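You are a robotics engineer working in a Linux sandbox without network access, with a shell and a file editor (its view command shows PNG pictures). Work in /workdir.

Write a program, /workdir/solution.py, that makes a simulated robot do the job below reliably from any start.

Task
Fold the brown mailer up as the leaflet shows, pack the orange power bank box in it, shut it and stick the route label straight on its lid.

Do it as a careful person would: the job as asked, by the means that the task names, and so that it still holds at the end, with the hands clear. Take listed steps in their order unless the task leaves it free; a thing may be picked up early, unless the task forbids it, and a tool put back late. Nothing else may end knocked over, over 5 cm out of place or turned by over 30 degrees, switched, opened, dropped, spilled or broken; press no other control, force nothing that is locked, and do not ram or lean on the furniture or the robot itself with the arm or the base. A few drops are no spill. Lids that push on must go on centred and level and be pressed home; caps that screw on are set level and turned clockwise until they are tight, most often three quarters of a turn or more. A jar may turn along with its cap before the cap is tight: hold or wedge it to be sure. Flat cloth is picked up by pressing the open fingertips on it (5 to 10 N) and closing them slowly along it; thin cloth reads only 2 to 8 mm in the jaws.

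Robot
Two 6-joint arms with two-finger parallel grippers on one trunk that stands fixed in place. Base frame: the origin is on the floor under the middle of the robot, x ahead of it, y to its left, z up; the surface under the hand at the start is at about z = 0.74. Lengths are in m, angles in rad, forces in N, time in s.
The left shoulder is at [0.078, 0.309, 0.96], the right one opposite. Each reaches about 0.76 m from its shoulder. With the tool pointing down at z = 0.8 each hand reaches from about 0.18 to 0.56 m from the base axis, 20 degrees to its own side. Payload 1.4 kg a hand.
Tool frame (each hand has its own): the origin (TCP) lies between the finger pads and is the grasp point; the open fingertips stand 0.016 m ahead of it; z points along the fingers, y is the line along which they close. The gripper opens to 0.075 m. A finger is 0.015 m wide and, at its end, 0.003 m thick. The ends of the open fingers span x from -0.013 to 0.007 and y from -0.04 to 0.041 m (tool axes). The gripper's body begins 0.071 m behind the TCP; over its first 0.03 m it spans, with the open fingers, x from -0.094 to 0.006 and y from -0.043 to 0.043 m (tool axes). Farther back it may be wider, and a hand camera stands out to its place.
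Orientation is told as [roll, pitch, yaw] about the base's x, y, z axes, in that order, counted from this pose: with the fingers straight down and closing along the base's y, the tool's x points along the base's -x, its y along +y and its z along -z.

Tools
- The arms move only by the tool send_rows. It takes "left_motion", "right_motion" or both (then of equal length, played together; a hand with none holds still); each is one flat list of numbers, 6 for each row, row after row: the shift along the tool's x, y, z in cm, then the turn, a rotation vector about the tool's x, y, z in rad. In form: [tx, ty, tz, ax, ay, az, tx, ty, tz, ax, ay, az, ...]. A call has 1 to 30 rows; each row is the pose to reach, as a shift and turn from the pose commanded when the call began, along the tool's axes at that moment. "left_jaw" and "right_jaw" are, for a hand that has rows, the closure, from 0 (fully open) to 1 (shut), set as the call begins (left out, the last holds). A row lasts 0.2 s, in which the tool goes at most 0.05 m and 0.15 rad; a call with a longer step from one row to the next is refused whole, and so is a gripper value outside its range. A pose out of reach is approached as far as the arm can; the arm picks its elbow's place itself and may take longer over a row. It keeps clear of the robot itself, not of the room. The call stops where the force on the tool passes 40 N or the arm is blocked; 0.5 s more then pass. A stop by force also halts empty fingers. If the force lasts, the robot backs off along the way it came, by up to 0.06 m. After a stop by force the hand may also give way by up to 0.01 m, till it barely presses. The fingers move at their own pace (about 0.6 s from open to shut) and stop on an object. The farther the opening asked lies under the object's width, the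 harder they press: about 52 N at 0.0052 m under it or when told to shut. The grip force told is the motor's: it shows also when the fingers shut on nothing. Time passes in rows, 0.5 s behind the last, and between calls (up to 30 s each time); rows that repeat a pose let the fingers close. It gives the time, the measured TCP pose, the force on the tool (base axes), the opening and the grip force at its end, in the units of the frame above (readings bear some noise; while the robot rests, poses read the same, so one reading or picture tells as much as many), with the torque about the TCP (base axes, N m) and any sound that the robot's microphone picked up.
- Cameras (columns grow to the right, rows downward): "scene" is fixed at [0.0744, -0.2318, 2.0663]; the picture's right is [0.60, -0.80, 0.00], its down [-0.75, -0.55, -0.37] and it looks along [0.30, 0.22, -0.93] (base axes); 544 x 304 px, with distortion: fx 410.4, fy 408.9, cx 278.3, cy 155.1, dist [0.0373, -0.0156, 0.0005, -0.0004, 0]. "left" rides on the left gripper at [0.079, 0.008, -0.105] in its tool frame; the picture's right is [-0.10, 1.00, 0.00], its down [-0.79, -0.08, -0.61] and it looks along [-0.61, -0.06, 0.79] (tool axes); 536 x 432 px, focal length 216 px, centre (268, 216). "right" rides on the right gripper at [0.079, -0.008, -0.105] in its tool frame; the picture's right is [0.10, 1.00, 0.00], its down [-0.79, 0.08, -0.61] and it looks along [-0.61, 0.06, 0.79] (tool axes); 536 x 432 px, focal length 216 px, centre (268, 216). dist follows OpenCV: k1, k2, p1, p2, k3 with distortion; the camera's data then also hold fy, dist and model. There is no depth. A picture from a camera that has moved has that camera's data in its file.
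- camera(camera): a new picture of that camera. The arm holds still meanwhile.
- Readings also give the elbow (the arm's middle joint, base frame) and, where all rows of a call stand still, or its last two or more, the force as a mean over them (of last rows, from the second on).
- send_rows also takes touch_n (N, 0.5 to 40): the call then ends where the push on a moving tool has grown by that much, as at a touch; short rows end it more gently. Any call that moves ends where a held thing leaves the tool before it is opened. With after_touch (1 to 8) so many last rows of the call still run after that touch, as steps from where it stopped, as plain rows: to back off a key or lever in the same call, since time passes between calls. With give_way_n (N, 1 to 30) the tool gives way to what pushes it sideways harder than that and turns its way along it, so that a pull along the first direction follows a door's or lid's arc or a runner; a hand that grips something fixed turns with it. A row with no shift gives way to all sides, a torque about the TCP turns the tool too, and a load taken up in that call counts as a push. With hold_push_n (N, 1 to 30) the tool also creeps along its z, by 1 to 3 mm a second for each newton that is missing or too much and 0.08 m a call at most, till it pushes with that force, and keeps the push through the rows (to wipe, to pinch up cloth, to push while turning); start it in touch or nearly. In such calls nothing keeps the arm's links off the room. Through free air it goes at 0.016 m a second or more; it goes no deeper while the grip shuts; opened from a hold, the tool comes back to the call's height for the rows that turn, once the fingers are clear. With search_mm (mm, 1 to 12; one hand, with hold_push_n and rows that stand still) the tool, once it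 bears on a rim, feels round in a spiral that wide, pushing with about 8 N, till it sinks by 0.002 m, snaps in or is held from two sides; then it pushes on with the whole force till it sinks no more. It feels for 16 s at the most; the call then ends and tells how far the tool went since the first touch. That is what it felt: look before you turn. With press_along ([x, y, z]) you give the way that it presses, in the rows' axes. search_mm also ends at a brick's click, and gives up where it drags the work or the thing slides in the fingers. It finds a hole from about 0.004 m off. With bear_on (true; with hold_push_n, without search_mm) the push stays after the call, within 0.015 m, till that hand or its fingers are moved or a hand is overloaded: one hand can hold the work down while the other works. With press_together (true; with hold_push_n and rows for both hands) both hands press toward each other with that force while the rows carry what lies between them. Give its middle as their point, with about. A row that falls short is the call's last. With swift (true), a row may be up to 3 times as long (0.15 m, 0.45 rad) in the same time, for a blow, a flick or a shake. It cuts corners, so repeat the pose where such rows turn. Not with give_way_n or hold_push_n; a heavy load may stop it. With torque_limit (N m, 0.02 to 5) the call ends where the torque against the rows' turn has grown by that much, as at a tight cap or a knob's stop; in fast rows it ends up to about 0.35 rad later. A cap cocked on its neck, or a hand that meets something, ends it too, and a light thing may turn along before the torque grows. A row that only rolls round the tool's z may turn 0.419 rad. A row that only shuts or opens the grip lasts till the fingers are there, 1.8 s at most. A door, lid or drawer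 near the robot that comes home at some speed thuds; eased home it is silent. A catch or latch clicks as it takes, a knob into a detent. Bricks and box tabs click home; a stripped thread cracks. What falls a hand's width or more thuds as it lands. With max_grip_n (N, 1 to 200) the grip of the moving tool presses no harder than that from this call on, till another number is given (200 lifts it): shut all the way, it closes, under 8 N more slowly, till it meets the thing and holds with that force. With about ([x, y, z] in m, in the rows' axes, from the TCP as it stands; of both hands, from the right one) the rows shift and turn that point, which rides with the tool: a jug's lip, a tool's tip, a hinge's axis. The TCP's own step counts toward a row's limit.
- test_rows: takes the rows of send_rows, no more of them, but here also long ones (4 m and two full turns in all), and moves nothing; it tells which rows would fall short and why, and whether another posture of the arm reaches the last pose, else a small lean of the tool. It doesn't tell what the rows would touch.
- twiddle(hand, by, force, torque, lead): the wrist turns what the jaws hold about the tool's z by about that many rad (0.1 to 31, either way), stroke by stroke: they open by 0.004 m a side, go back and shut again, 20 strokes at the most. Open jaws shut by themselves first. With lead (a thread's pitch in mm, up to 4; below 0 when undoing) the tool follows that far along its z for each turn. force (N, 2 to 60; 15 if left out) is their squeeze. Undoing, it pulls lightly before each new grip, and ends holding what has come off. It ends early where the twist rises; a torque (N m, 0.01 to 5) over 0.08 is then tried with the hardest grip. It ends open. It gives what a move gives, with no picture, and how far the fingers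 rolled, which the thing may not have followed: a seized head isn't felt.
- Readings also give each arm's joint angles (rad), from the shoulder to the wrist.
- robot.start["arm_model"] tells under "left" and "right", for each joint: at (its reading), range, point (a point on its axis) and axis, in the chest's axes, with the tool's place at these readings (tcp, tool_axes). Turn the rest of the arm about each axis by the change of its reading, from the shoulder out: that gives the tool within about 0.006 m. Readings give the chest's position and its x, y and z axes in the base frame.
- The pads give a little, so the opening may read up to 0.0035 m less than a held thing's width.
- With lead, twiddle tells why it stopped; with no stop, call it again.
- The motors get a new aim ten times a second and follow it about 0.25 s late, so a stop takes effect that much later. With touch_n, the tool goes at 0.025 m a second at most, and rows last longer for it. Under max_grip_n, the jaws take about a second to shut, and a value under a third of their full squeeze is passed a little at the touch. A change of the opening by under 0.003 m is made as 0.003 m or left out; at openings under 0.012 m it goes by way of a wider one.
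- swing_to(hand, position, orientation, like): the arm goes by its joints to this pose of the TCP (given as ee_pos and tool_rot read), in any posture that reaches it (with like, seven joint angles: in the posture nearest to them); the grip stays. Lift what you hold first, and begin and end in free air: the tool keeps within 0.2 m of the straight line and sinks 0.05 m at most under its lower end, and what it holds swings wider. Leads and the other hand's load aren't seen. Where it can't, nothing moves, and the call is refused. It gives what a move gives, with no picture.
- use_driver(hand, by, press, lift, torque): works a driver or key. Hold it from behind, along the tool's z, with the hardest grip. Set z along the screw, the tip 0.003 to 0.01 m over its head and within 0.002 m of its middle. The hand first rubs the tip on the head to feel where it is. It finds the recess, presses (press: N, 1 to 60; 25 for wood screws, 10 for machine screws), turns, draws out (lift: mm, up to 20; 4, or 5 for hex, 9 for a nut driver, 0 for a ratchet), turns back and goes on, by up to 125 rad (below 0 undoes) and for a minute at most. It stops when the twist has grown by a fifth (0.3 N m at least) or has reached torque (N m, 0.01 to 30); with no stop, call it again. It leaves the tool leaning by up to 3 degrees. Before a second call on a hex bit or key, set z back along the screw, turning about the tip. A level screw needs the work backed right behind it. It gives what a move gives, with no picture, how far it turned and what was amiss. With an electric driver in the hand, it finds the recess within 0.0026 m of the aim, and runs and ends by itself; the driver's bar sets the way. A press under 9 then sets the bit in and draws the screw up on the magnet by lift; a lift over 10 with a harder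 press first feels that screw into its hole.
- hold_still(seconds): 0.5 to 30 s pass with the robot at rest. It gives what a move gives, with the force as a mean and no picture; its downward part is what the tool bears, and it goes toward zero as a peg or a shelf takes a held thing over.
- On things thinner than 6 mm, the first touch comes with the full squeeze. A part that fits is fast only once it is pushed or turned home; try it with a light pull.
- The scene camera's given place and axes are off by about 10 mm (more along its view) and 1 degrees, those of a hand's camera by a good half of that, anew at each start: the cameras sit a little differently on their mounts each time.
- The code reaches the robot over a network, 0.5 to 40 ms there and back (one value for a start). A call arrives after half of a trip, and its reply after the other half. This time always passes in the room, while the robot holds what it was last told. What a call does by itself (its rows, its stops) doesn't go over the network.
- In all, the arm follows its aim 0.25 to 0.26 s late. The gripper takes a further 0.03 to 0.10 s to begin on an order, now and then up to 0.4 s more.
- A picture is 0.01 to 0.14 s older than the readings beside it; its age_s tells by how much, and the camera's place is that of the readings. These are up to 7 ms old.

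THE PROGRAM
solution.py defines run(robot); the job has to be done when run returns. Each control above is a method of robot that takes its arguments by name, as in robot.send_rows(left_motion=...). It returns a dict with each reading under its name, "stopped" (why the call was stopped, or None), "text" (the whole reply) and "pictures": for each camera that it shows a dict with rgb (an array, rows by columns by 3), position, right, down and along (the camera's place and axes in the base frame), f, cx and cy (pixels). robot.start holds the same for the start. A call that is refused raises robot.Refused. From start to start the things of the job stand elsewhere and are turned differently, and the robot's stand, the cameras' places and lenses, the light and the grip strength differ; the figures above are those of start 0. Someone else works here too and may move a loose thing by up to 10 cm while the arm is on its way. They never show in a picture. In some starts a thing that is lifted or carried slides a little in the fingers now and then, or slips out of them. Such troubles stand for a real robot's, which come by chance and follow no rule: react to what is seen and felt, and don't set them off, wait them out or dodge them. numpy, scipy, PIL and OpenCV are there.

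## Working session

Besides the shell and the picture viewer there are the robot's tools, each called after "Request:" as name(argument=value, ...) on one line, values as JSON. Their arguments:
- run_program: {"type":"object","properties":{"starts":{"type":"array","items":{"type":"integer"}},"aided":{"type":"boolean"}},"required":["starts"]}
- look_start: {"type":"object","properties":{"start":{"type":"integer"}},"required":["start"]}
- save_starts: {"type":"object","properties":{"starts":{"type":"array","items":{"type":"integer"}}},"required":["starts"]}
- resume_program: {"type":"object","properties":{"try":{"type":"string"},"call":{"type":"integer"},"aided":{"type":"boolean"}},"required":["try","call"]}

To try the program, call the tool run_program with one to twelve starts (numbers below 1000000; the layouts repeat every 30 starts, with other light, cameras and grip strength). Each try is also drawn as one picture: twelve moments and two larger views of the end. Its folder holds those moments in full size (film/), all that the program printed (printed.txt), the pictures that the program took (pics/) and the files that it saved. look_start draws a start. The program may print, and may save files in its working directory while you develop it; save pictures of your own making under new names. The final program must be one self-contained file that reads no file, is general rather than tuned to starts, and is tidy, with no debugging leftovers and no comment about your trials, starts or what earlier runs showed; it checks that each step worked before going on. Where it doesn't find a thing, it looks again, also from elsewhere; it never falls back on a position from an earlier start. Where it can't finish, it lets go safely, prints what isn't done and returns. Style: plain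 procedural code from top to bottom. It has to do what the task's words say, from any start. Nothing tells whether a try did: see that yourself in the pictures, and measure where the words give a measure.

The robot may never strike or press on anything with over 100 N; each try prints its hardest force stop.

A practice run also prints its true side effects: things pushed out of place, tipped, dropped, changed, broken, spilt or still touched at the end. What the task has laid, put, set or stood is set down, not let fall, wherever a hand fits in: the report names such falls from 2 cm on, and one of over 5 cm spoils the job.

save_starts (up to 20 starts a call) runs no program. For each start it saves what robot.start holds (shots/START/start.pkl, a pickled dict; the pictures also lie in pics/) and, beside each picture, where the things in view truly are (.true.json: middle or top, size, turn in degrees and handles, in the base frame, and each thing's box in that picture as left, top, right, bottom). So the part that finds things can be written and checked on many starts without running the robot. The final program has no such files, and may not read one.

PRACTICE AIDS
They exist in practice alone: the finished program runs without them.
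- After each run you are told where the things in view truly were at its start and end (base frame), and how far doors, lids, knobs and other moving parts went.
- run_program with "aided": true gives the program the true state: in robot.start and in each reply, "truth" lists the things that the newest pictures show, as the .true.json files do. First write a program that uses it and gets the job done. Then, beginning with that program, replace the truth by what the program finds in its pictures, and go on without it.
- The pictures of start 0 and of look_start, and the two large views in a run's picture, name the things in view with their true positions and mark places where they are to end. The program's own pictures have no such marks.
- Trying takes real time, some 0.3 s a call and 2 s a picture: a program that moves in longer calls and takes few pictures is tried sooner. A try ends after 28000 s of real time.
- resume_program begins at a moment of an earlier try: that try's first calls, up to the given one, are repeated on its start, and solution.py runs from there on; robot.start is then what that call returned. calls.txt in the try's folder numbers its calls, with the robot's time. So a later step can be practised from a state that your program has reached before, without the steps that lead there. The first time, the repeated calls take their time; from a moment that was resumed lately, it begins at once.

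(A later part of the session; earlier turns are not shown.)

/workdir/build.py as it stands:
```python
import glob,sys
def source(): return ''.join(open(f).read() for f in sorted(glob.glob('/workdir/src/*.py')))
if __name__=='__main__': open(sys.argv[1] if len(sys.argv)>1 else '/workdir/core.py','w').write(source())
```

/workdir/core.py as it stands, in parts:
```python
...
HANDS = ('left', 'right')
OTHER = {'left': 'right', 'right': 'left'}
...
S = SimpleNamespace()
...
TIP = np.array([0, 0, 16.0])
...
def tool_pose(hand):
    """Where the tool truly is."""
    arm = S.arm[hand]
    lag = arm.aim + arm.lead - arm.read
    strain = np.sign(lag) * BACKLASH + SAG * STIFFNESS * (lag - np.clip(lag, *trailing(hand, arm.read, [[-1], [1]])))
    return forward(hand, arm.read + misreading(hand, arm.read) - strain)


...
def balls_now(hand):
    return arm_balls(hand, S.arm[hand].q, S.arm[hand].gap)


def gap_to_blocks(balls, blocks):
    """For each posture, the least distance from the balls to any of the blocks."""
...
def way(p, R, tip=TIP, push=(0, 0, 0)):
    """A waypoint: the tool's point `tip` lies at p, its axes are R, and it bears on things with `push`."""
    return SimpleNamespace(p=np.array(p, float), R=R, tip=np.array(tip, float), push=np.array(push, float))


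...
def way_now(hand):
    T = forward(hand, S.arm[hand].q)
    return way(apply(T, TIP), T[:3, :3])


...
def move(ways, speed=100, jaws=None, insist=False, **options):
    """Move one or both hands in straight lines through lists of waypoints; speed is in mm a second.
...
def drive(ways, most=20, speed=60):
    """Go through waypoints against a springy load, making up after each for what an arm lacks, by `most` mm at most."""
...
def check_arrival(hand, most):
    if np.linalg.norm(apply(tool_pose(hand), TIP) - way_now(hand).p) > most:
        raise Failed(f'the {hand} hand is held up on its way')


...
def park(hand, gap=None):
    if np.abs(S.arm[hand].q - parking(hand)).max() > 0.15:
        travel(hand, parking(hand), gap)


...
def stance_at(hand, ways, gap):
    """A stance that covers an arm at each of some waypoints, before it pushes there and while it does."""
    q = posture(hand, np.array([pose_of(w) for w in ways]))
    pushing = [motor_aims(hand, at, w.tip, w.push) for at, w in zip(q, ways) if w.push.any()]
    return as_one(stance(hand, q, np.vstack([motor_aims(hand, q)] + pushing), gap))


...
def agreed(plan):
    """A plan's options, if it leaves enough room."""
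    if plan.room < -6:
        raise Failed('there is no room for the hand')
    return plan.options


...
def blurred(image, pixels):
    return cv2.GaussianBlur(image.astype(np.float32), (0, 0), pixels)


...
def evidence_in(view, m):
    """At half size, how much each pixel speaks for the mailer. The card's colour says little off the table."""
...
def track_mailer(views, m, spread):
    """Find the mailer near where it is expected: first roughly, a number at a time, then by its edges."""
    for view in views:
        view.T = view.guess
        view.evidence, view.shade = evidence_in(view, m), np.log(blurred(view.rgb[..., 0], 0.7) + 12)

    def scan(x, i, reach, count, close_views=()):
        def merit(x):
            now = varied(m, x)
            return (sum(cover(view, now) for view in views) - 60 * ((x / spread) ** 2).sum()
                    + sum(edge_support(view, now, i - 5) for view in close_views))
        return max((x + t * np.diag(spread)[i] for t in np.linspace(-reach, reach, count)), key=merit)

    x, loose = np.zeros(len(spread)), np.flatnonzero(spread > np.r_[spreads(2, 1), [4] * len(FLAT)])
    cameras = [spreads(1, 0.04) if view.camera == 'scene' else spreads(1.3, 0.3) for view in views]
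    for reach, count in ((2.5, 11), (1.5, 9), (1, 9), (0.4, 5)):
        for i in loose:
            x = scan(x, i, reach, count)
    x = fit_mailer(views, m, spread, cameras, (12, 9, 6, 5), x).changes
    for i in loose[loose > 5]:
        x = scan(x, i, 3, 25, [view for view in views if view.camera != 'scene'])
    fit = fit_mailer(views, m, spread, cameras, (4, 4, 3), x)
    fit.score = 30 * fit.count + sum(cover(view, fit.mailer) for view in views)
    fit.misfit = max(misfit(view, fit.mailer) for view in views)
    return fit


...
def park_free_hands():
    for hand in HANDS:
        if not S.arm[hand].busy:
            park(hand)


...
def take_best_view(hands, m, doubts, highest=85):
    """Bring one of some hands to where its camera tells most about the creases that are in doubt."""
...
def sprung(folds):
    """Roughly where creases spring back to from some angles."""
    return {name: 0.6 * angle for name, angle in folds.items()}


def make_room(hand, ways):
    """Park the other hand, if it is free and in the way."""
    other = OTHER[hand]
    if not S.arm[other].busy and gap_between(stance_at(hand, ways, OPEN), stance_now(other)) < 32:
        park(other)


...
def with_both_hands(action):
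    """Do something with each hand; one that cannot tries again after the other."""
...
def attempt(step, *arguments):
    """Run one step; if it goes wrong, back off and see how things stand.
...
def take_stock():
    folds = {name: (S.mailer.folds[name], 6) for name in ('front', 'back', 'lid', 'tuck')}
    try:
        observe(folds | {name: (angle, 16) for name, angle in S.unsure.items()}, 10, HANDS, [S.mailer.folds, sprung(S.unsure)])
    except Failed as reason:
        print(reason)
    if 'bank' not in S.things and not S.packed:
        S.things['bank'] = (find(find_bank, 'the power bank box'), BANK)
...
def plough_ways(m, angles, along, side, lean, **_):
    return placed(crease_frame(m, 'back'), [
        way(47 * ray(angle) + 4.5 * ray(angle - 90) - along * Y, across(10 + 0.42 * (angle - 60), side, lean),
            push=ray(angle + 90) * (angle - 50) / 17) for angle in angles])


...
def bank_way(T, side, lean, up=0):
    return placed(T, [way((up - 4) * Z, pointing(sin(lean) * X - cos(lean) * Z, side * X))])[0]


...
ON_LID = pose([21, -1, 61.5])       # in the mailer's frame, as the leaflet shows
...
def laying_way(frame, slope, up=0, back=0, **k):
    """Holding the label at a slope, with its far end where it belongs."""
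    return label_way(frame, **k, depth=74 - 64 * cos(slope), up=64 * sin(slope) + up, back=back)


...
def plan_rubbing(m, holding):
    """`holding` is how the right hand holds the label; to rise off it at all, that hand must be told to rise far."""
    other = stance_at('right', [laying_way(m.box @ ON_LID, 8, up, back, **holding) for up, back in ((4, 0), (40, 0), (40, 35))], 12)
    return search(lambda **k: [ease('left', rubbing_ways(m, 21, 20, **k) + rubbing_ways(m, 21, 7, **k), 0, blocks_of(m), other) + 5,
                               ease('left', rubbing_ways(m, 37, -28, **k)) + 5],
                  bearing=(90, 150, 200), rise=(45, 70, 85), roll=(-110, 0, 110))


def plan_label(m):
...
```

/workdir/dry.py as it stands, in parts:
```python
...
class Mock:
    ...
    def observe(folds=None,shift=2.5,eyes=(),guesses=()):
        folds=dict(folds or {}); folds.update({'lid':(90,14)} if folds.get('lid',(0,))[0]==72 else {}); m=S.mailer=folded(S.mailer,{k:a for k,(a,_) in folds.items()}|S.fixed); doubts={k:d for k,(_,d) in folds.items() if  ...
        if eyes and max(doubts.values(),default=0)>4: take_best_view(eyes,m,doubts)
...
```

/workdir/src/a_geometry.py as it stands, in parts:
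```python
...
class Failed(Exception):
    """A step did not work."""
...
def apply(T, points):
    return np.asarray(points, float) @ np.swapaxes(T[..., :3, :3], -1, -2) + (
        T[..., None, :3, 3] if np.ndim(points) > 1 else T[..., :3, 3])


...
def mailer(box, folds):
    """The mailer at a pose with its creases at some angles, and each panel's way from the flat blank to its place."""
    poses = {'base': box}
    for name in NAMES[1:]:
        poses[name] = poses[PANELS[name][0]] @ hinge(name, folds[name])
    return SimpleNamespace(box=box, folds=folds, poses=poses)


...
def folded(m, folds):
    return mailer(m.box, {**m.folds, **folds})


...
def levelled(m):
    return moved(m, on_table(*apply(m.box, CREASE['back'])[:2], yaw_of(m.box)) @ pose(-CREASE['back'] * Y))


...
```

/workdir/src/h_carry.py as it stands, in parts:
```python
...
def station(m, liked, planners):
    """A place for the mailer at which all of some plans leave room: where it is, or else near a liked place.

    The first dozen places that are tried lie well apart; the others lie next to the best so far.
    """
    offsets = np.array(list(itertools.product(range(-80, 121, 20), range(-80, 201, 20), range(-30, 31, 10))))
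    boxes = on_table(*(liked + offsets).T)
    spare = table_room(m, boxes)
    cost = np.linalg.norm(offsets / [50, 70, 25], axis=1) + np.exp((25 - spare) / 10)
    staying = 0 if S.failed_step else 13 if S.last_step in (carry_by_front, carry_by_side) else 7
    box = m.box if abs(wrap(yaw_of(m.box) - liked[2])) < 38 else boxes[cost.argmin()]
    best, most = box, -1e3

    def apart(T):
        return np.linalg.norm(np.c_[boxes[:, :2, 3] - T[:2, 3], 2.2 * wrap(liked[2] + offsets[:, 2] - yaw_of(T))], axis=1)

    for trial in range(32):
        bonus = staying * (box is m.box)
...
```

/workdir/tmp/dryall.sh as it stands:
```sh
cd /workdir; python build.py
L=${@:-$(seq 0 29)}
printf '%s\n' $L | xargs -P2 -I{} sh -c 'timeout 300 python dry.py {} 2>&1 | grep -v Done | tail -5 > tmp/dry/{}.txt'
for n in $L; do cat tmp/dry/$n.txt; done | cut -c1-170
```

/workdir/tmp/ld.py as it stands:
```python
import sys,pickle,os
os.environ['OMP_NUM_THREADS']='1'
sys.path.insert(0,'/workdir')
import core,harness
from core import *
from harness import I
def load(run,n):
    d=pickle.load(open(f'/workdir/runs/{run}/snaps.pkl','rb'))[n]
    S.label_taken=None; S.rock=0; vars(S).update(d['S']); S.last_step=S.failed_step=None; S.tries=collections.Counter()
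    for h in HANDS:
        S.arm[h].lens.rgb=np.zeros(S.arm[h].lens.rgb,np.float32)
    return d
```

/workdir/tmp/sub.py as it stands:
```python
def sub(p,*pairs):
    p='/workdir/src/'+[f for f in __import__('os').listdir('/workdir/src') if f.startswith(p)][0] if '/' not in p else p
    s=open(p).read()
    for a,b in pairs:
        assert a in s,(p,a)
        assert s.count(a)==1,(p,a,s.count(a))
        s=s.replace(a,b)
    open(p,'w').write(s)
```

```bash
cd /workdir; PYTHONPATH=tmp python - <<'E'
from sub import sub
sub('d_',('''        view.T = view.guess
        view.evidence, view.shade = evidence_in(view, m), np.log(blurred(view.rgb[..., 0], 0.7) + 12)
''','''        view.T = view.guess
        view.evidence, view.shade = evidence_in(view, levelled(m)), np.log(blurred(view.rgb[..., 0], 0.7) + 12)
'''))
E
python build.py; cd tmp; python t_rock.py | grep -v '^  '
```

```text
098_start68 214 tilt 14 rock 14 (-0,-2,0) {'front': (82, 83), 'back': (14, 12), 'lid': (0, 2), 'tuck': (0, -1)} 455 0.0
098_start68 227 tilt 14 rock 14 (-1,-1,0) {'front': (83, 79), 'back': (14, 12), 'lid': (0, 3), 'tuck': (0, -2)} 501 0.0
098_start68 231 tilt 14 rock 13 (0,-1,0) {'front': (83, 80), 'back': (14, 13), 'lid': (0, 1), 'tuck': (0, -1)} 437 0.0
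098_start68 241 tilt 14 rock 14 (-0,-1,0) {'front': (76, 76), 'back': (14, 13), 'lid': (0, 1), 'tuck': (0, -2)} 464 0.0
098_start63 224 tilt 12 rock 11 (0,-2,0) {'front': (83, 86), 'back': (12, 11), 'lid': (0, 0), 'tuck': (1, 1)} 544 0.0
097_start45 319 tilt 11 rock 11 (0,-2,0) {'front': (82, 87), 'back': (11, 11), 'lid': (0, 0), 'tuck': (1, 0)} 454 0.0
098_start60 170 tilt 0 rock -0 (2,0,1) {'front': (83, 82), 'back': (0, 0), 'lid': (0, 0), 'tuck': (0, 0)} 524 0.001
```

```bash
cd /workdir; PYTHONPATH=tmp python - <<'E'
from sub import sub
sub('c_',('''    if np.linalg.norm(apply(tool_pose(hand), TIP) - way_now(hand).p) > most:
        raise Failed(f'the {hand} hand is held up on its way')
''','''    if np.linalg.norm(apply(tool_pose(hand), TIP) - way_now(hand).p) > most:
        note_mishap(hand)
        raise Failed(f'the {hand} hand is held up on its way')


def bear_down(hand, ways, speed):
    """Go through waypoints that end in a push. Friction counts toward the force limit, so after a stop push less."""
    try:
        move({hand: ways}, speed)
    except Failed:
        move({hand: [way(ways[-1].p, ways[-1].R, ways[-1].tip, ways[-1].push / 2)]}, speed)
    check_arrival(hand, 20)
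'''),
('''                S.arm[hand].mishaps = np.vstack([S.arm[hand].mishaps, S.arm[hand].read])
''','''                note_mishap(hand)
'''),
('''def send(aims,''','''def note_mishap(hand):
    S.arm[hand].mishaps = np.vstack([S.arm[hand].mishaps, S.arm[hand].read])


def send(aims,'''))
sub('i_',('''    S.unsure = {'front': 70, 'back': 45, 'lid': 0}
''','''    S.unsure = {'front': 75, 'back': 15, 'lid': 0}
'''),
('''    move({'right': straddle[:3]}, 30)
    check_arrival('right', 22)
''','''    bear_down('right', straddle[:3], 30)
'''),
('''    drive({'left': plough_ways(S.mailer, (60, 80, 95, 106), **k)}, 15)
''','''    S.unsure['back'] = 45
    drive({'left': plough_ways(S.mailer, (60, 80, 95, 106), **k)}, 15)
'''),
('''    move({'right': props}, 50)
    check_arrival('right', 18)
''','''    bear_down('right', props, 50)
'''))
sub('g_',('''        move({hand: [retreats[np.argmax(np.nan_to_num(rooms, nan=-300).clip(max=4))]]}, 60)
''','''        retreat = [retreats[np.argmax(np.nan_to_num(rooms, nan=-300).clip(max=4))]]
        if gap_to_blocks(balls_now(OTHER[hand]), blocks) > 15:
            make_room(hand, retreat)
        move({hand: retreat}, 60)
'''),
('''        take_stock()
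        with_both_hands(park)
''','''        take_stock()
        with_both_hands(park)
        take_stock()
'''))
sub('k_',('''    move({hand: [bank_way(T, **k, up=-3)]}, 25)
''','''    move({hand: [bank_way(T, **k, up=-3)]}, 25)
    check_arrival(hand, 17)
'''))
sub('l_',('''    S.arm['left'].busy = S.arm['right'].busy = False
    S.mailer = folded(S.mailer, sprung({'lid': 90, 'tuck': 90}))
    take_best_view(HANDS, folded(S.mailer, {'lid': 82, 'tuck': 88}), {'lid': 8}, 28)
    observe({'lid': (72, 18), 'tuck': (75, 14)}, 8, guesses=[before])
    S.unsure = {}
    if S.mailer.folds['lid'] < 80:
        raise Failed('the lid has not stayed shut')
    S.fixed |= {'lid': 90.5, 'tuck': 88, 'wing+': 90, 'wing-': 90}
''','''    S.arm['left'].busy = S.arm['right'].busy = False
    check_lid()


def check_lid():
    """Look at the lid from the side: it springs up unless its flap is tucked in."""
    S.mailer, S.unsure = folded(S.mailer, sprung(SHUT)), {'lid': 75, 'tuck': 75}
    take_best_view(HANDS, folded(S.mailer, {'lid': 82, 'tuck': 88}), {'lid': 8}, 28)
    observe({'lid': (72, 18), 'tuck': (75, 14)}, 8, guesses=[SHUT, {'lid': 10, 'tuck': 62}])
    if S.mailer.folds['lid'] < 80:
        raise Failed('the lid has not stayed shut')
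    S.fixed |= SHUT | {'wing+': 90, 'wing-': 90}
'''),
('''LID = 99.7
''','''LID = 99.7
SHUT = {'lid': 90.5, 'tuck': 88}
'''),
('''def work_on_lid():
''','''def work_on_lid():
    if S.mailer.folds['lid'] > 80 and S.packed and S.last_step != check_lid:
        return attempt(check_lid)
'''),
('''folded(m, {**ready, 'lid': 90, 'tuck': 90})''','''folded(m, ready | SHUT)'''))
sub('m_',('''def plan_rubbing(m, holding):
    """`holding` is how the right hand holds the label; to rise off it at all, that hand must be told to rise far."""
    other = stance_at('right', [laying_way(m.box @ ON_LID, 8, up, back, **holding) for up, back in ((4, 0), (40, 0), (40, 35))], 12)
    return''','''def plan_rubbing(m, other=None):
    """`other` is the stance of the right arm, if that holds the label."""
    return'''),
('''    rubbing = plan_rubbing(m, holding.options)
''','''    leaving = [laying_way(frame, 8, up, back, **holding.options) for up, back in ((4, 0), (40, 0), (40, 35))]
    rubbing = plan_rubbing(m, stance_at('right', leaving, 12))
'''),
('''    rubbing = agreed(plan_label(S.mailer))[2]
    for hand in HANDS:
        park(hand)
    observe()
''','''    park_free_hands()
    observe()
    rubbing = agreed(plan_rubbing(S.mailer))
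'''))
E
python build.py; cat dry.py | head -80; cat tmp/stub_full.py
```

```text
"""dev only: the whole job against a robot that does as told"""
import sys,os,pickle,json,traceback
os.environ['OMP_NUM_THREADS']='1'
import harness,core
from harness import *
ROOMS=pickle.load(open('/workdir/tmp/rooms.pkl','rb'))
CAL=pickle.load(open('/workdir/tmp/cals.pkl','rb')); SEED=int(os.environ.get('SEED',0))
class Mock:
    class Refused(Exception): pass
    def __init__(s,n):
        st=pickle.load(open(f'/workdir/shots/{n}/start.pkl','rb')); st['text']=''
        s.start=st; s.r=dict(st); s.t=0; s.seen={0}; s.gap={h:75 for h in HANDS}; s.last=False
        s.T={h:pose(np.array(st[h+'_ee_pos'])*1e3,Rotation.from_euler('xyz',st[h+'_tool_rot']).as_matrix()@DOWN) for h in HANDS}
    def warn(s,t):
        l=where()
        if l not in s.seen: s.seen.add(l); print('  !',D.n+1,l,t)
    def set(s,h,T):
        s.T[h]=T; q=motor_angles(h,T); o=OTHER[h]
        if joint_margin(q)<-.006: s.warn(f'range {h} {np.round(q,2).tolist()}'); return
        b,t=stance(h,q,q,s.gap[h]); qo=motor_angles(o,s.T[o]); g=gap_to_trunk(t); d=gap_to_balls(t,stance(o,qo,qo,s.gap[o])[1]); e=gap_to_blocks(b,obstacles())
        if g<9 or d<9 or e<-3: s.warn(f'{h} trunk {g:.0f} hands {d:.0f} things {e:.0f}')
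        if s.last: T=told_pose(h,S.arm[h].aim); q=S.arm[h].aim
        s.r[h+'_ee_pos']=list(T[:3,3]/1e3); s.r[h+'_tool_rot']=list(Rotation.from_matrix(T[:3,:3]@DOWN).as_euler('xyz')); s.r[h+'_joint angles']=list(np.insert(q,2,0))
        s.r[h+'_finger_gap']=s.gap[h]/1e3
    def swing_to(s,hand,position,orientation,like=None): s.set(hand,pose(np.array(position)*1e3,Rotation.from_euler('xyz',orientation).as_matrix()@DOWN)); return s.out(2)
    def out(s,t): s.t+=t; s.r['t']=s.t; return dict(s.r)
    def send_rows(s,**k):
        T0=dict(s.T); R={h:np.reshape(k[h+'_motion'],(-1,6)) for h in HANDS if h+'_motion' in k}; n=len(next(iter(R.values()))); w=where()
        assert all(np.isfinite(r).all() for r in R.values()),w
        for h in R:
            if h+'_jaw' in k: s.gap[h]=max((1-k[h+'_jaw'])*75,0 if 'grasp' not in w else 49 if 'bank' in w else 9 if 'seize_side' in w else 2)
        s.r['text']='heard: click' if 'roll_side' in w else ''
        for i in range(n):
            s.last=i==n-1
            for h in R: s.set(h,T0[h]@pose(R[h][i,:3]*10,from_rotvec(R[h][i,3:])))
        return s.out(n*.2+.5)
    def hold_still(s,seconds): return s.out(seconds)
def dry(n):
    r=ROOMS[n]; os.makedirs(f'/workdir/tmp/dry/{n}',exist_ok=True); os.chdir(f'/workdir/tmp/dry/{n}'); open('log.txt','w')
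    def calibrate():
        for h in HANDS: park(h)
        for h in HANDS: S.arm[h].foot,S.arm[h].zero=CAL[(n+SEED)%len(CAL)][h]; take_readings(m.r); restart_from_readings(h,S.arm[h].command)
        S.table=r['table']; S.edges=GRID[S.table].min(0)[:2],GRID[S.table].max(0)[:2]
        S.things=dict(leaflet=(r['leaflet']@LEAFLET_AT,LEAFLET),feeder=(r['label']@FEEDER_AT,FEEDER),bank=(r['bank'],BANK)); S.mailer=mailer(r['box'],FLAT)
    def observe(folds=None,shift=2.5,eyes=(),guesses=()):
        folds=dict(folds or {}); folds.update({'lid':(90,14)} if folds.get('lid',(0,))[0]==72 else {}); m=S.mailer=folded(S.mailer,{k:a for k,(a,_) in folds.items()}|S.fixed); doubts={k:d for k,(_,d) in folds.items() if k not in S.fixed}
        if eyes and max(doubts.values(),default=0)>4: take_best_view(eyes,m,doubts)
    core.calibrate=calibrate; core.check_arrival=lambda h,m:None; core.observe=observe; core.look=lambda c:None; core.find_bank=lambda v,T=None:r['bank'] if T is None else T; core.find_label=lambda v,T,s:T
    m=Mock(n); main(m)
    print(n,' '.join(''.join(w[:2] for w in l.split()[2].split('_'))+(l.split()[3] if '(' in l.split()[3] else '') for l in open('log.txt') if l.startswith('==') and 'carry' in l or 'shove' in l and l.startswith('==')),'low:',[l.split()[1] for l in open('log.txt') if l.startswith('    plan') and int(l.split()[1])<8],'t=%.0f calls=%d cpu=%.0f mb=%.0f'%(m.t,D.n,time.process_time(),__import__('resource').getrusage(0).ru_maxrss/1e3))
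if __name__=='__main__': dry(int(sys.argv[1]))
import sys
sys.path.insert(0,'/workdir')
import harness
def run(robot): harness.main(robot)
```

```bash
cd /workdir; PYTHONPATH=tmp python - <<'E'
from sub import sub
sub('l_',("S.packed and S.last_step != check_lid:","S.packed and S.tries[check_lid] < 3:"))
E
for d in runs/098_*; do stat -c '%w | %y %n' $d/log.txt | sed 's/\.[0-9]* +0000//g; s/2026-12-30//g'; done; ls -la runs/098_start60 | head -20; bash tmp/dryall.sh 8 3 1 4
```

```text
 09:40:57 |  10:07:00 runs/098_start60/log.txt
 09:40:42 |  10:14:17 runs/098_start63/log.txt
 09:40:57 |  09:57:35 runs/098_start68/log.txt
 09:40:42 |  10:13:38 runs/098_start71/log.txt
 09:40:42 |  10:09:49 runs/098_start74/log.txt
 09:40:42 |  10:13:10 runs/098_start83/log.txt
total 51676
drwxr-xr-x   4 agent agent     4096 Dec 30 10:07 .
drwxr-xr-x 129 agent agent     4096 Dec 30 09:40 ..
-rw-r--r--   1 agent agent    11940 Jan  1  1970 calls.txt
-rw-r--r--   1 agent agent   128985 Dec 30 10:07 core.py
drwxr-xr-x   2 agent agent     4096 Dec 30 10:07 film
-rw-r--r--   1 agent agent  1219961 Jan  1  1970 film.png
-rw-r--r--   1 agent agent    37301 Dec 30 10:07 log.txt
-rw-r--r--   1 agent agent   124506 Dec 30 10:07 moves.pkl
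drwxr-xr-x   2 agent agent    12288 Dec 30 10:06 pics
-rw-r--r--   1 agent agent 48582522 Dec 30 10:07 pics.pkl
-rw-r--r--   1 agent agent       63 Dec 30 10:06 printed.txt
-rw-r--r--   1 agent agent  2760871 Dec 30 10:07 snaps.pkl
-rw-r--r--   1 agent agent       92 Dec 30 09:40 solution.py
  ! 295 label_lid:2814>take_label>move right trunk 70 hands 330 things -25
314 The label lies 0 mm and 0 degrees off its place.
8 cabyfr(410,160,0) cabyfr(490,120,-75) cabysi(430,220,-92) cabysi(425,130,-82) low: [] t=700 calls=319 cpu=72 mb=347
  ! 290 label_lid:2814>take_label>move right trunk 69 hands 322 things -38
307 The label lies 0 mm and 0 degrees off its place.
3 cabyfr(410,60,0) cabyfr(410,60,-85) cabysi(410,200,-92) low: ['6', '3'] t=662 calls=312 cpu=58 mb=347
  ! 317 label_lid:2814>take_label>move right trunk 132 hands 416 things -9
336 The label lies 0 mm and 0 degrees off its place.
1 cabyfr(410,60,0) cabyfr(410,60,0) cabyfr(410,20,-85) cabysi(410,200,-92) cabysi(425,130,-82) low: [] t=717 calls=341 cpu=58 mb=347
  ! 294 label_lid:2814>take_label>move right trunk 98 hands 558 things -31
312 The label lies 0 mm and 0 degrees off its place.
4 cabyfr(410,60,0) cabyfr(410,20,-85) cabysi(410,200,-92) cabysi(425,130,-82) low: [] t=681 calls=317 cpu=62 mb=347
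```

```bash
cd /workdir; sed -i 's/(carry_by_front, carry_by_side) else 7/(carry_by_front, carry_by_side) else 4/' src/h_carry.py; python build.py; cp tmp/stub_full.py solution.py; free -m
```

```text
               total        used        free      shared  buff/cache   available
Mem:            3984         367        3286          13         571        3617
Swap:              0           0           0
```

Request:
run_program(starts=[121,124,126,133,136,137,128,123], aided=true)

```text
start 121: the program ran to its end; ended at 1049 s after 614 calls; force stops 0; side effects: none; picture: runs/099_start121/film.png
truly, at the start (base frame, m): brown mailer middle [0.452, 0.021, 0.741], turned 172.0 degrees; orange power bank box middle [0.334, 0.255, 0.755], turned 118.0 degrees; brown mailer inside top [0.452, 0.017, 0.743], turned 172.0 degrees; route label middle [0.536, -0.284, 0.815], turned -67.0 degrees; brown mailer right lid wing middle [0.333, -0.125, 0.741], turned to 0.0 degrees (shut 90.0, open 0.0); brown mailer right back ear middle [0.335, -0.043, 0.741], turned to 0.0 degrees (shut 90.0, open 0.0); brown mailer right front ear middle [0.356, 0.114, 0.741], turned to -0.0 degrees (shut 90.0, open 0.0); brown mailer lid middle [0.431, -0.138, 0.741], turned to -0.0 degrees (shut 90.0, open 0.0); brown mailer right wall top middle [0.303, 0.041, 0.741], turned to -0.0 degrees (shut 90.0, open 0.0); brown mailer right inner wall middle [0.271, 0.046, 0.741], turned to -0.0 degrees (shut 90.0, open 0.0); brown mailer tuck flap middle [0.421, -0.213, 0.741], turned to -0.0 degrees (shut 90.0, open 0.0); brown mailer right outer wall middle [0.335, 0.037, 0.741], turned to -0.0 degrees (shut 90.0, open 0.0); brown mailer back wall middle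 [0.441, -0.059, 0.741], turned to -0.0 degrees (shut 90.0, open 0.0); brown mailer front wall middle [0.463, 0.101, 0.741], turned to 0.0 degrees (shut 90.0, open 0.0); brown mailer left lid wing middle [0.528, -0.151, 0.741], turned to 0.0 degrees (shut 90.0, open 0.0); brown mailer left back ear middle [0.548, -0.072, 0.741], turned to 0.0 degrees (shut 90.0, open 0.0)
truly, at the end (base frame, m): route label middle [0.422, 0.108, 0.8], turned -82.0 degrees; brown mailer left wall top middle [0.408, 0.216, 0.801], turned to 81.5 degrees (shut 90.0, open 0.0); brown mailer left outer wall middle [0.408, 0.219, 0.771], turned to 89.6 degrees (shut 90.0, open 0.0); brown mailer left inner wall middle [0.409, 0.212, 0.773], turned to 97.7 degrees (shut 90.0, open 0.0); brown mailer left lid wing middle [0.411, 0.206, 0.777], turned to 95.3 degrees (shut 90.0, open 0.0)
truly, parts that move: brown mailer right lid wing turns from 90 (shut) to 0 (open) degrees: 0 at the start, 0 to 159 on the way, 94 at the end; brown mailer right back ear turns from 90 (shut) to 0 (open) degrees: 0 at the start, -78.9 to 157 on the way, 89.5 at the end; brown mailer right front ear turns from 90 (shut) to 0 (open) degrees: -0 at the start, -7.6 to 165.8 on the way, 89.4 at the end; brown mailer lid turns from 90 (shut) to 0 (open) degrees: -0 at the start, -50.6 to 91.5 on the way, 91.4 at the end; brown mailer right wall top turns from 90 (shut) to 0 (open) degrees: -0 at the start, -0 to 99.1 on the way, 81.8 at the end; brown mailer right inner wall turns from 90 (shut) to 0 (open) degrees: -0 at the start, -0 to 106.7 on the way, 97.4 at the end; brown mailer tuck flap turns from 90 (shut) to 0 (open) degrees: -0 at the start, -4.7 to 117.2 on the way, 88.1 at the end; brown mailer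 right outer wall turns from 90 (shut) to 0 (open) degrees: -0 at the start, -0 to 90.6 on the way, 89.6 at the end
609 The label lies 2 mm and 0 degrees off its place.
609 Done.

start 124: the program ran to its end; ended at 1066 s after 623 calls; force stops 0; side effects: none; picture: runs/099_start124/film.png
truly, at the start (base frame, m): brown mailer middle [0.494, -0.008, 0.741], turned 40.0 degrees; orange power bank box middle [0.501, 0.357, 0.755], turned -143.0 degrees; brown mailer inside top [0.492, -0.005, 0.743], turned 40.0 degrees; route label middle [0.421, -0.354, 0.815], turned -77.0 degrees; brown mailer left inner wall middle [0.354, -0.125, 0.741], turned to -0.0 degrees (shut 90.0, open 0.0); brown mailer left wall top middle [0.379, -0.105, 0.741], turned to -0.0 degrees (shut 90.0, open 0.0); brown mailer left outer wall middle [0.404, -0.084, 0.741], turned to -0.0 degrees (shut 90.0, open 0.0); brown mailer left front ear middle [0.463, -0.138, 0.741], turned to -0.0 degrees (shut 90.0, open 0.0); brown mailer left lid wing middle [0.316, 0.052, 0.741], turned to 0.0 degrees (shut 90.0, open 0.0); brown mailer lid middle [0.391, 0.115, 0.741], turned to -0.0 degrees (shut 90.0, open 0.0); brown mailer tuck flap middle [0.342, 0.173, 0.741], turned to -0.0 degrees (shut 90.0, open 0.0); brown mailer left back ear middle [0.361, -0.016, 0.741], turned to 0.0 degrees (shut 90.0, open 0.0); label feeder middle [0.466, -0.344, 0.777], turned -77.0 degrees; brown mailer back wall middle [0.442, 0.055, 0.741], turned to -0.0 degrees (shut 90.0, open 0.0); brown mailer right lid wing middle [0.466, 0.179, 0.741], turned to 0.0 degrees (shut 90.0, open 0.0); brown mailer front wall middle [0.546, -0.069, 0.741], turned to 0.0 degrees (shut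 90.0, open 0.0)
truly, at the end (base frame, m): route label middle [0.429, 0.103, 0.8], turned -82.0 degrees; label feeder middle [0.466, -0.344, 0.777], turned -77.0 degrees; brown mailer left wall top middle [0.412, 0.21, 0.801], turned to 83.7 degrees (shut 90.0, open 0.0); brown mailer left outer wall middle [0.411, 0.213, 0.771], turned to 89.6 degrees (shut 90.0, open 0.0); brown mailer left inner wall middle [0.412, 0.206, 0.773], turned to 95.6 degrees (shut 90.0, open 0.0)
truly, parts that move: brown mailer left inner wall turns from 90 (shut) to 0 (open) degrees: -0 at the start, -0 to 109.8 on the way, 95.6 at the end; brown mailer left wall top turns from 90 (shut) to 0 (open) degrees: -0 at the start, -0 to 99.6 on the way, 83.7 at the end; brown mailer left outer wall turns from 90 (shut) to 0 (open) degrees: -0 at the start, -0 to 90.4 on the way, 89.6 at the end; brown mailer left front ear turns from 90 (shut) to 0 (open) degrees: -0 at the start, -7.7 to 157.6 on the way, 89.4 at the end; brown mailer left lid wing turns from 90 (shut) to 0 (open) degrees: 0 at the start, -0.1 to 164 on the way, 96.8 at the end; brown mailer lid turns from 90 (shut) to 0 (open) degrees: -0 at the start, -49.4 to 91.5 on the way, 91.5 at the end; brown mailer tuck flap turns from 90 (shut) to 0 (open) degrees: -0 at the start, -4.8 to 114.9 on the way, 88.1 at the end; brown mailer left back ear turns from 90 (shut) to 0 (open) degrees: 0 at the start, -77.4 to 158.1 on the way, 89.5 at the end
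618 The label lies 1 mm and 2 degrees off its place.
618 Done.

start 126: the program ran to its end; ended at 1096 s after 629 calls; force stops 0; side effects: none; picture: runs/099_start126/film.png
truly, at the start (base frame, m): brown mailer middle [0.453, -0.021, 0.741], turned -33.0 degrees; orange power bank box middle [0.399, 0.316, 0.755], turned -50.0 degrees; brown mailer inside top [0.455, -0.017, 0.743], turned -33.0 degrees; route label middle [0.505, -0.451, 0.815], turned -62.0 degrees; brown mailer left inner wall middle [0.299, 0.079, 0.741], turned to -0.0 degrees (shut 90.0, open 0.0); brown mailer left wall top middle [0.326, 0.061, 0.741], turned to -0.0 degrees (shut 90.0, open 0.0); brown mailer left outer wall middle [0.354, 0.043, 0.741], turned to -0.0 degrees (shut 90.0, open 0.0); brown mailer left front ear middle [0.319, -0.029, 0.741], turned to -0.0 degrees (shut 90.0, open 0.0); brown mailer left back ear middle [0.406, 0.104, 0.741], turned to 0.0 degrees (shut 90.0, open 0.0); label feeder middle [0.546, -0.43, 0.777], turned -62.0 degrees; brown mailer left lid wing middle [0.457, 0.168, 0.741], turned to 0.0 degrees (shut 90.0, open 0.0); brown mailer front wall middle [0.409, -0.088, 0.741], turned to 0.0 degrees (shut 90.0, open 0.0); brown mailer back wall middle [0.497, 0.047, 0.741], turned to -0.0 degrees (shut 90.0, open 0.0); brown mailer lid middle [0.54, 0.114, 0.741], turned to -0.0 degrees (shut 90.0, open 0.0); brown mailer tuck flap middle [0.581, 0.177, 0.741], turned to -0.0 degrees (shut 90.0, open 0.0); brown mailer right front ear middle [0.499, -0.146, 0.741], turned to -0.0 degrees (shut 90.0, open 0.0)
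truly, at the end (base frame, m): route label middle [0.435, 0.108, 0.8], turned -83.0 degrees; brown mailer left wall top middle [0.422, 0.215, 0.801], turned to 82.1 degrees (shut 90.0, open 0.0); brown mailer left front ear middle [0.393, 0.211, 0.77], turned to 89.4 degrees (shut 90.0, open 0.0); label feeder middle [0.546, -0.43, 0.777], turned -62.0 degrees; brown mailer left outer wall middle [0.422, 0.218, 0.771], turned to 89.6 degrees (shut 90.0, open 0.0); brown mailer left inner wall middle [0.423, 0.211, 0.773], turned to 97.2 degrees (shut 90.0, open 0.0); brown mailer left lid wing middle [0.425, 0.206, 0.777], turned to 93.1 degrees (shut 90.0, open 0.0)
truly, parts that move: brown mailer left inner wall turns from 90 (shut) to 0 (open) degrees: -0 at the start, -0 to 105.9 on the way, 97.2 at the end; brown mailer left wall top turns from 90 (shut) to 0 (open) degrees: -0 at the start, -0 to 99.4 on the way, 82.1 at the end; brown mailer left outer wall turns from 90 (shut) to 0 (open) degrees: -0 at the start, -0 to 90.4 on the way, 89.6 at the end; brown mailer left front ear turns from 90 (shut) to 0 (open) degrees: -0 at the start, -6.9 to 157.3 on the way, 89.4 at the end; brown mailer left back ear turns from 90 (shut) to 0 (open) degrees: 0 at the start, -75.8 to 154.3 on the way, 89.5 at the end; brown mailer left lid wing turns from 90 (shut) to 0 (open) degrees: 0 at the start, 0 to 157.3 on the way, 93.1 at the end; brown mailer front wall turns from 90 (shut) to 0 (open) degrees: 0 at the start, 0 to 139.8 on the way, 89.2 at the end; brown mailer back wall turns from 90 (shut) to 0 (open) degrees: -0 at the start, -0.2 to 160.3 on the way, 91.2 at the end
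624 The label lies 3 mm and 1 degrees off its place.
624 Done.

start 133: the program ran to its end; ended at 1071 s after 610 calls; force stops 0; side effects: none; picture: runs/099_start133/film.png
truly, at the start (base frame, m): brown mailer middle [0.493, -0.025, 0.741], turned -123.0 degrees; orange power bank box middle [0.423, 0.179, 0.755], turned 1.0 degrees; brown mailer inside top [0.496, -0.027, 0.743], turned -123.0 degrees; route label middle [0.41, -0.364, 0.815], turned -126.0 degrees; label feeder middle [0.447, -0.391, 0.777], turned -126.0 degrees; brown mailer right inner wall middle [0.393, -0.178, 0.741], turned to -0.0 degrees (shut 90.0, open 0.0); brown mailer left front ear middle [0.485, 0.109, 0.741], turned to -0.0 degrees (shut 90.0, open 0.0)
truly, at the end (base frame, m): 
truly, parts that move: brown mailer right inner wall turns from 90 (shut) to 0 (open) degrees: -0 at the start, -0 to 107.8 on the way, 96.9 at the end; brown mailer left front ear turns from 90 (shut) to 0 (open) degrees: -0 at the start, -7.1 to 157.4 on the way, 89.4 at the end; brown mailer left outer wall turns from 90 (shut) to 0 (open) degrees: -0 at the start, -3 to 90.4 on the way, 89.6 at the end; brown mailer left wall top turns from 90 (shut) to 0 (open) degrees: -0 at the start, -0 to 99 on the way, 81.4 at the end; brown mailer left inner wall turns from 90 (shut) to 0 (open) degrees: -0 at the start, -0 to 110.5 on the way, 97.8 at the end; brown mailer left back ear turns from 90 (shut) to 0 (open) degrees: 0 at the start, -78.9 to 157.4 on the way, 89.5 at the end; brown mailer front wall turns from 90 (shut) to 0 (open) degrees: 0 at the start, 0 to 139.9 on the way, 89.1 at the end; brown mailer back wall turns from 90 (shut) to 0 (open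) degrees: -0 at the start, -0.6 to 161.4 on the way, 91.3 at the end
570 lay_label went wrong: the right hand cannot reach [416. 109. 852.]
605 The label lies 31 mm and 1 degrees off its place.
605 Done.

start 136: the program ran to its end; ended at 1199 s after 723 calls; force stops 1, the hardest at 42 N; side effects: none; picture: runs/099_start136/film.png
truly, at the start (base frame, m): brown mailer middle [0.477, -0.06, 0.741], turned -95.0 degrees; orange power bank box middle [0.436, 0.331, 0.755], turned -4.0 degrees; brown mailer inside top [0.481, -0.061, 0.743], turned -95.0 degrees; route label middle [0.352, -0.405, 0.815], turned -101.0 degrees; brown mailer right front ear middle [0.388, -0.16, 0.741], turned to -0.0 degrees (shut 90.0, open 0.0); brown mailer front wall middle [0.396, -0.053, 0.741], turned to 0.0 degrees (shut 90.0, open 0.0); brown mailer right outer wall middle [0.466, -0.178, 0.741], turned to -0.0 degrees (shut 90.0, open 0.0); brown mailer right wall top middle [0.463, -0.21, 0.741], turned to -0.0 degrees (shut 90.0, open 0.0); brown mailer right inner wall middle [0.46, -0.242, 0.741], turned to -0.0 degrees (shut 90.0, open 0.0); brown mailer left front ear middle [0.407, 0.054, 0.741], turned to -0.0 degrees (shut 90.0, open 0.0); brown mailer right back ear middle [0.546, -0.174, 0.741], turned to 0.0 degrees (shut 90.0, open 0.0); brown mailer back wall middle [0.558, -0.067, 0.741], turned to -0.0 degrees (shut 90.0, open 0.0); brown mailer left outer wall middle [0.487, 0.057, 0.741], turned to -0.0 degrees (shut 90.0, open 0.0); label feeder middle [0.397, -0.413, 0.777], turned -101.0 degrees; brown mailer left wall top middle [0.49, 0.09, 0.741], turned to -0.0 degrees (shut 90.0, open 0.0); brown mailer left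 back ear middle [0.566, 0.04, 0.741], turned to 0.0 degrees (shut 90.0, open 0.0)
truly, at the end (base frame, m): route label middle [0.455, 0.19, 0.8], turned -78.0 degrees; label feeder middle [0.397, -0.413, 0.777], turned -101.0 degrees; brown mailer left wall top middle [0.433, 0.296, 0.801], turned to 83.0 degrees (shut 90.0, open 0.0); brown mailer left front ear middle [0.405, 0.29, 0.77], turned to 89.4 degrees (shut 90.0, open 0.0); brown mailer left outer wall middle [0.433, 0.3, 0.771], turned to 89.6 degrees (shut 90.0, open 0.0); brown mailer left inner wall middle [0.434, 0.293, 0.773], turned to 96.2 degrees (shut 90.0, open 0.0); brown mailer left lid wing middle [0.436, 0.289, 0.777], turned to 89.0 degrees (shut 90.0, open 0.0); brown mailer front wall middle [0.4, 0.202, 0.771], turned to 89.2 degrees (shut 90.0, open 0.0); brown mailer tuck flap middle [0.403, 0.203, 0.77], turned to 88.1 degrees (shut 90.0, open 0.0); brown mailer lid middle [0.451, 0.213, 0.798], turned to 91.4 degrees (shut 90.0, open 0.0)
truly, parts that move: brown mailer right front ear turns from 90 (shut) to 0 (open) degrees: -0 at the start, -7.3 to 165 on the way, 89.4 at the end; brown mailer front wall turns from 90 (shut) to 0 (open) degrees: 0 at the start, 0 to 140 on the way, 89.2 at the end; brown mailer right outer wall turns from 90 (shut) to 0 (open) degrees: -0 at the start, -0.2 to 90.9 on the way, 89.6 at the end; brown mailer right wall top turns from 90 (shut) to 0 (open) degrees: -0 at the start, -0 to 99.5 on the way, 83 at the end; brown mailer right inner wall turns from 90 (shut) to 0 (open) degrees: -0 at the start, -0 to 109.7 on the way, 96.3 at the end; brown mailer left front ear turns from 90 (shut) to 0 (open) degrees: -0 at the start, -7.3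 to 157.4 on the way, 89.4 at the end; brown mailer right back ear turns from 90 (shut) to 0 (open) degrees: 0 at the start, -78.2 to 160.7 on the way, 89.5 at the end; brown mailer back wall turns from 90 (shut) to 0 (open) degrees: -0 at the start, -0.1 to 161.1 on the way, 91.2 at the end
111 pinch_front went wrong: stopped in row 2 (right hand): the force on the tool passed its limit at 42 N (the readings are from after the stop); the commanded pose is now the measured one
137 pinch_front went wrong: the right hand cannot reach [440. -84. 796.]
171 carry_by_front went wrong: the left hand got no proper grip
471 roll_side went wrong: the right hand is held up on its way
521 roll_side went wrong: stopped in row 2 (right hand): the arm was blocked; the commanded pose is now the measured one
718 The label lies 2 mm and 0 degrees off its place.
718 Done.

start 137: the program ran to its end; ended at 1622 s after 924 calls; force stops 2, the hardest at 40 N; side effects: none; picture: runs/099_start137/film.png
truly, at the start (base frame, m): brown mailer middle [0.425, -0.052, 0.741], turned -90.0 degrees; orange power bank box middle [0.545, 0.309, 0.755], turned -81.0 degrees; brown mailer inside top [0.429, -0.052, 0.743], turned -90.0 degrees; route label middle [0.71, -0.286, 0.815], turned -124.0 degrees; brown mailer right inner wall middle [0.424, -0.235, 0.741], turned to -0.0 degrees (shut 90.0, open 0.0); brown mailer right wall top middle [0.424, -0.203, 0.741], turned to -0.0 degrees (shut 90.0, open 0.0); brown mailer left inner wall middle [0.425, 0.131, 0.741], turned to -0.0 degrees (shut 90.0, open 0.0); brown mailer right front ear middle [0.345, -0.159, 0.741], turned to -0.0 degrees (shut 90.0, open 0.0); brown mailer right outer wall middle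 [0.424, -0.17, 0.741], turned to -0.0 degrees (shut 90.0, open 0.0)
truly, at the end (base frame, m): route label middle [0.432, 0.093, 0.8], turned -94.0 degrees; brown mailer left front ear middle [0.411, 0.203, 0.77], turned to 89.4 degrees (shut 90.0, open 0.0); brown mailer left wall top middle [0.44, 0.2, 0.801], turned to 83.7 degrees (shut 90.0, open 0.0); brown mailer left outer wall middle [0.44, 0.204, 0.771], turned to 89.6 degrees (shut 90.0, open 0.0); brown mailer left inner wall middle [0.44, 0.197, 0.773], turned to 95.5 degrees (shut 90.0, open 0.0); brown mailer left lid wing middle [0.441, 0.192, 0.777], turned to 90.8 degrees (shut 90.0, open 0.0)
truly, parts that move: brown mailer right inner wall turns from 90 (shut) to 0 (open) degrees: -0 at the start, -0 to 105.6 on the way, 99.1 at the end; brown mailer right wall top turns from 90 (shut) to 0 (open) degrees: -0 at the start, -0.1 to 99 on the way, 80.1 at the end; brown mailer left inner wall turns from 90 (shut) to 0 (open) degrees: -0 at the start, -0 to 110.7 on the way, 95.5 at the end; brown mailer right front ear turns from 90 (shut) to 0 (open) degrees: -0 at the start, -7.4 to 167.6 on the way, 89.5 at the end; brown mailer right outer wall turns from 90 (shut) to 0 (open) degrees: -0 at the start, -0 to 90.5 on the way, 89.6 at the end; brown mailer left back ear turns from 90 (shut) to 0 (open) degrees: 0 at the start, -77.4 to 158.5 on the way, 89.5 at the end; brown mailer left wall top turns from 90 (shut) to 0 (open) degrees: -0 at the start, -0 to 99.5 on the way, 83.7 at the end; brown mailer left outer wall turns from 90 (shut) to 0 (open) degrees: -0 at the start, -1.7 to 90.4 on the way, 89.6 at the end
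267 pinch_front went wrong: stopped in row 4 (right hand): the force on the tool passed its limit at 40 N (the readings are from after the stop); the commanded pose is now the measured one
400 carry_by_front went wrong: stopped in row 1 (left hand): the force on the tool passed its limit at 40 N (the readings are from after the stop); the commanded pose is now the measured one
901 lay_label went wrong: the arm fell short of a pose
919 The label lies 3 mm and 2 degrees off its place.
919 Done.

start 128: the program ran to its end; ended at 1373 s after 785 calls; force stops 3, the hardest at 40 N; side effects: none; picture: runs/099_start128/film.png
truly, at the start (base frame, m): brown mailer middle [0.344, 0.185, 0.741], turned -52.0 degrees; orange power bank box middle [0.317, 0.461, 0.755], turned 119.0 degrees; brown mailer inside top [0.347, 0.188, 0.743], turned -52.0 degrees; route label middle [0.382, -0.21, 0.815], turned -62.0 degrees; brown mailer left inner wall middle [0.23, 0.329, 0.741], turned to -0.0 degrees (shut 90.0, open 0.0); brown mailer left wall top middle [0.25, 0.303, 0.741], turned to -0.0 degrees (shut 90.0, open 0.0); brown mailer left back ear middle [0.34, 0.319, 0.741], turned to 0.0 degrees (shut 90.0, open 0.0); brown mailer left outer wall middle [0.271, 0.278, 0.741], turned to -0.0 degrees (shut 90.0, open 0.0); brown mailer right front ear middle [0.348, 0.051, 0.741], turned to -0.0 degrees (shut 90.0, open 0.0); brown mailer left lid wing middle [0.409, 0.362, 0.741], turned to 0.0 degrees (shut 90.0, open 0.0); brown mailer front wall middle [0.281, 0.135, 0.741], turned to 0.0 degrees (shut 90.0, open 0.0); brown mailer left front ear middle [0.215, 0.22, 0.741], turned to -0.0 degrees (shut 90.0, open 0.0); brown mailer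 back wall middle [0.408, 0.235, 0.741], turned to -0.0 degrees (shut 90.0, open 0.0); brown mailer right outer wall middle [0.417, 0.093, 0.741], turned to -0.0 degrees (shut 90.0, open 0.0); brown mailer right wall top middle [0.437, 0.067, 0.741], turned to -0.0 degrees (shut 90.0, open 0.0); brown mailer right inner wall middle [0.457, 0.042, 0.741], turned to -0.0 degrees (shut 90.0, open 0.0)
truly, at the end (base frame, m): route label middle [0.435, 0.108, 0.8], turned -81.0 degrees; brown mailer left wall top middle [0.42, 0.216, 0.801], turned to 85.1 degrees (shut 90.0, open 0.0); brown mailer left outer wall middle [0.419, 0.22, 0.771], turned to 89.5 degrees (shut 90.0, open 0.0); brown mailer left inner wall middle [0.42, 0.213, 0.772], turned to 94.2 degrees (shut 90.0, open 0.0); brown mailer left lid wing middle [0.422, 0.208, 0.777], turned to 91.4 degrees (shut 90.0, open 0.0); label feeder middle [0.422, -0.189, 0.777], turned -62.0 degrees
truly, parts that move: brown mailer left inner wall turns from 90 (shut) to 0 (open) degrees: -0 at the start, -0 to 104.1 on the way, 94.2 at the end; brown mailer left wall top turns from 90 (shut) to 0 (open) degrees: -0 at the start, -0 to 99.4 on the way, 85.1 at the end; brown mailer left back ear turns from 90 (shut) to 0 (open) degrees: 0 at the start, -78.9 to 162.1 on the way, 89.5 at the end; brown mailer left outer wall turns from 90 (shut) to 0 (open) degrees: -0 at the start, -0 to 90.5 on the way, 89.5 at the end; brown mailer right front ear turns from 90 (shut) to 0 (open) degrees: -0 at the start, -7.3 to 163 on the way, 89.4 at the end; brown mailer left lid wing turns from 90 (shut) to 0 (open) degrees: 0 at the start, 0 to 154.5 on the way, 91.4 at the end; brown mailer front wall turns from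 90 (shut) to 0 (open) degrees: 0 at the start, 0 to 140 on the way, 89.2 at the end; brown mailer left front ear turns from 90 (shut) to 0 (open) degrees: -0 at the start, -7.3 to 157.5 on the way, 89.4 at the end
84 park_bank went wrong: the left hand got no proper grip
403 roll_side went wrong: stopped in row 4 (right hand): the force on the tool passed its limit at 40 N (the readings are from after the stop); the commanded pose is now the measured one
454 roll_side went wrong: stopped in row 5 (right hand): the force on the tool passed its limit at 40 N (the readings are from after the stop); the commanded pose is now the measured one
522 roll_side went wrong: stopped in row 2 (right hand): the force on the tool passed its limit at 40 N (the readings are from after the stop); the commanded pose is now the measured one
569 roll_side went wrong: stopped in row 2 (right hand): the arm was blocked; the commanded pose is now the measured one
780 The label lies 3 mm and 0 degrees off its place.
780 Done.

start 123: the program ran to its end; ended at 928 s after 546 calls; force stops 0; side effects: none; picture: runs/099_start123/film.png
truly, at the start (base frame, m): brown mailer middle [0.381, 0.08, 0.741], turned -75.0 degrees; orange power bank box middle [0.553, 0.372, 0.755], turned 137.0 degrees; brown mailer inside top [0.385, 0.081, 0.743], turned -75.0 degrees; route label middle [0.445, -0.258, 0.815], turned -114.0 degrees; label feeder middle [0.487, -0.276, 0.777], turned -114.0 degrees; brown mailer left inner wall middle [0.334, 0.257, 0.741], turned to -0.0 degrees (shut 90.0, open 0.0); brown mailer left wall top middle [0.343, 0.226, 0.741], turned to -0.0 degrees (shut 90.0, open 0.0); brown mailer left outer wall middle [0.351, 0.194, 0.741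], turned to -0.0 degrees (shut 90.0, open 0.0); brown mailer left front ear middle [0.277, 0.164, 0.741], turned to -0.0 degrees (shut 90.0, open 0.0); brown mailer left back ear middle [0.431, 0.205, 0.741], turned to 0.0 degrees (shut 90.0, open 0.0); brown mailer right inner wall middle [0.428, -0.096, 0.741], turned to -0.0 degrees (shut 90.0, open 0.0)
truly, at the end (base frame, m): route label middle [0.433, 0.105, 0.8], turned -84.0 degrees; brown mailer left wall top middle [0.423, 0.214, 0.801], turned to 83.3 degrees (shut 90.0, open 0.0); brown mailer left outer wall middle [0.423, 0.217, 0.771], turned to 89.6 degrees (shut 90.0, open 0.0); label feeder middle [0.487, -0.276, 0.777], turned -114.0 degrees; brown mailer left inner wall middle [0.424, 0.21, 0.773], turned to 95.9 degrees (shut 90.0, open 0.0); brown mailer left lid wing middle [0.425, 0.205, 0.777], turned to 93.0 degrees (shut 90.0, open 0.0)
truly, parts that move: brown mailer left inner wall turns from 90 (shut) to 0 (open) degrees: -0 at the start, -0 to 101.3 on the way, 95.9 at the end; brown mailer left wall top turns from 90 (shut) to 0 (open) degrees: -0 at the start, -0 to 99.5 on the way, 83.3 at the end; brown mailer left outer wall turns from 90 (shut) to 0 (open) degrees: -0 at the start, -0 to 90.4 on the way, 89.6 at the end; brown mailer left front ear turns from 90 (shut) to 0 (open) degrees: -0 at the start, -8.5 to 157.2 on the way, 89.4 at the end; brown mailer left back ear turns from 90 (shut) to 0 (open) degrees: 0 at the start, -77.7 to 161.7 on the way, 89.5 at the end; brown mailer right inner wall turns from 90 (shut) to 0 (open) degrees: -0 at the start, -0 to 110 on the way, 98.1 at the end; brown mailer left lid wing turns from 90 (shut) to 0 (open) degrees: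 0 at the start, 0 to 157 on the way, 93 at the end; brown mailer back wall turns from 90 (shut) to 0 (open) degrees: -0 at the start, -0.2 to 160.8 on the way, 91.2 at the end
541 The label lies 3 mm and 0 degrees off its place.
541 Done.
```

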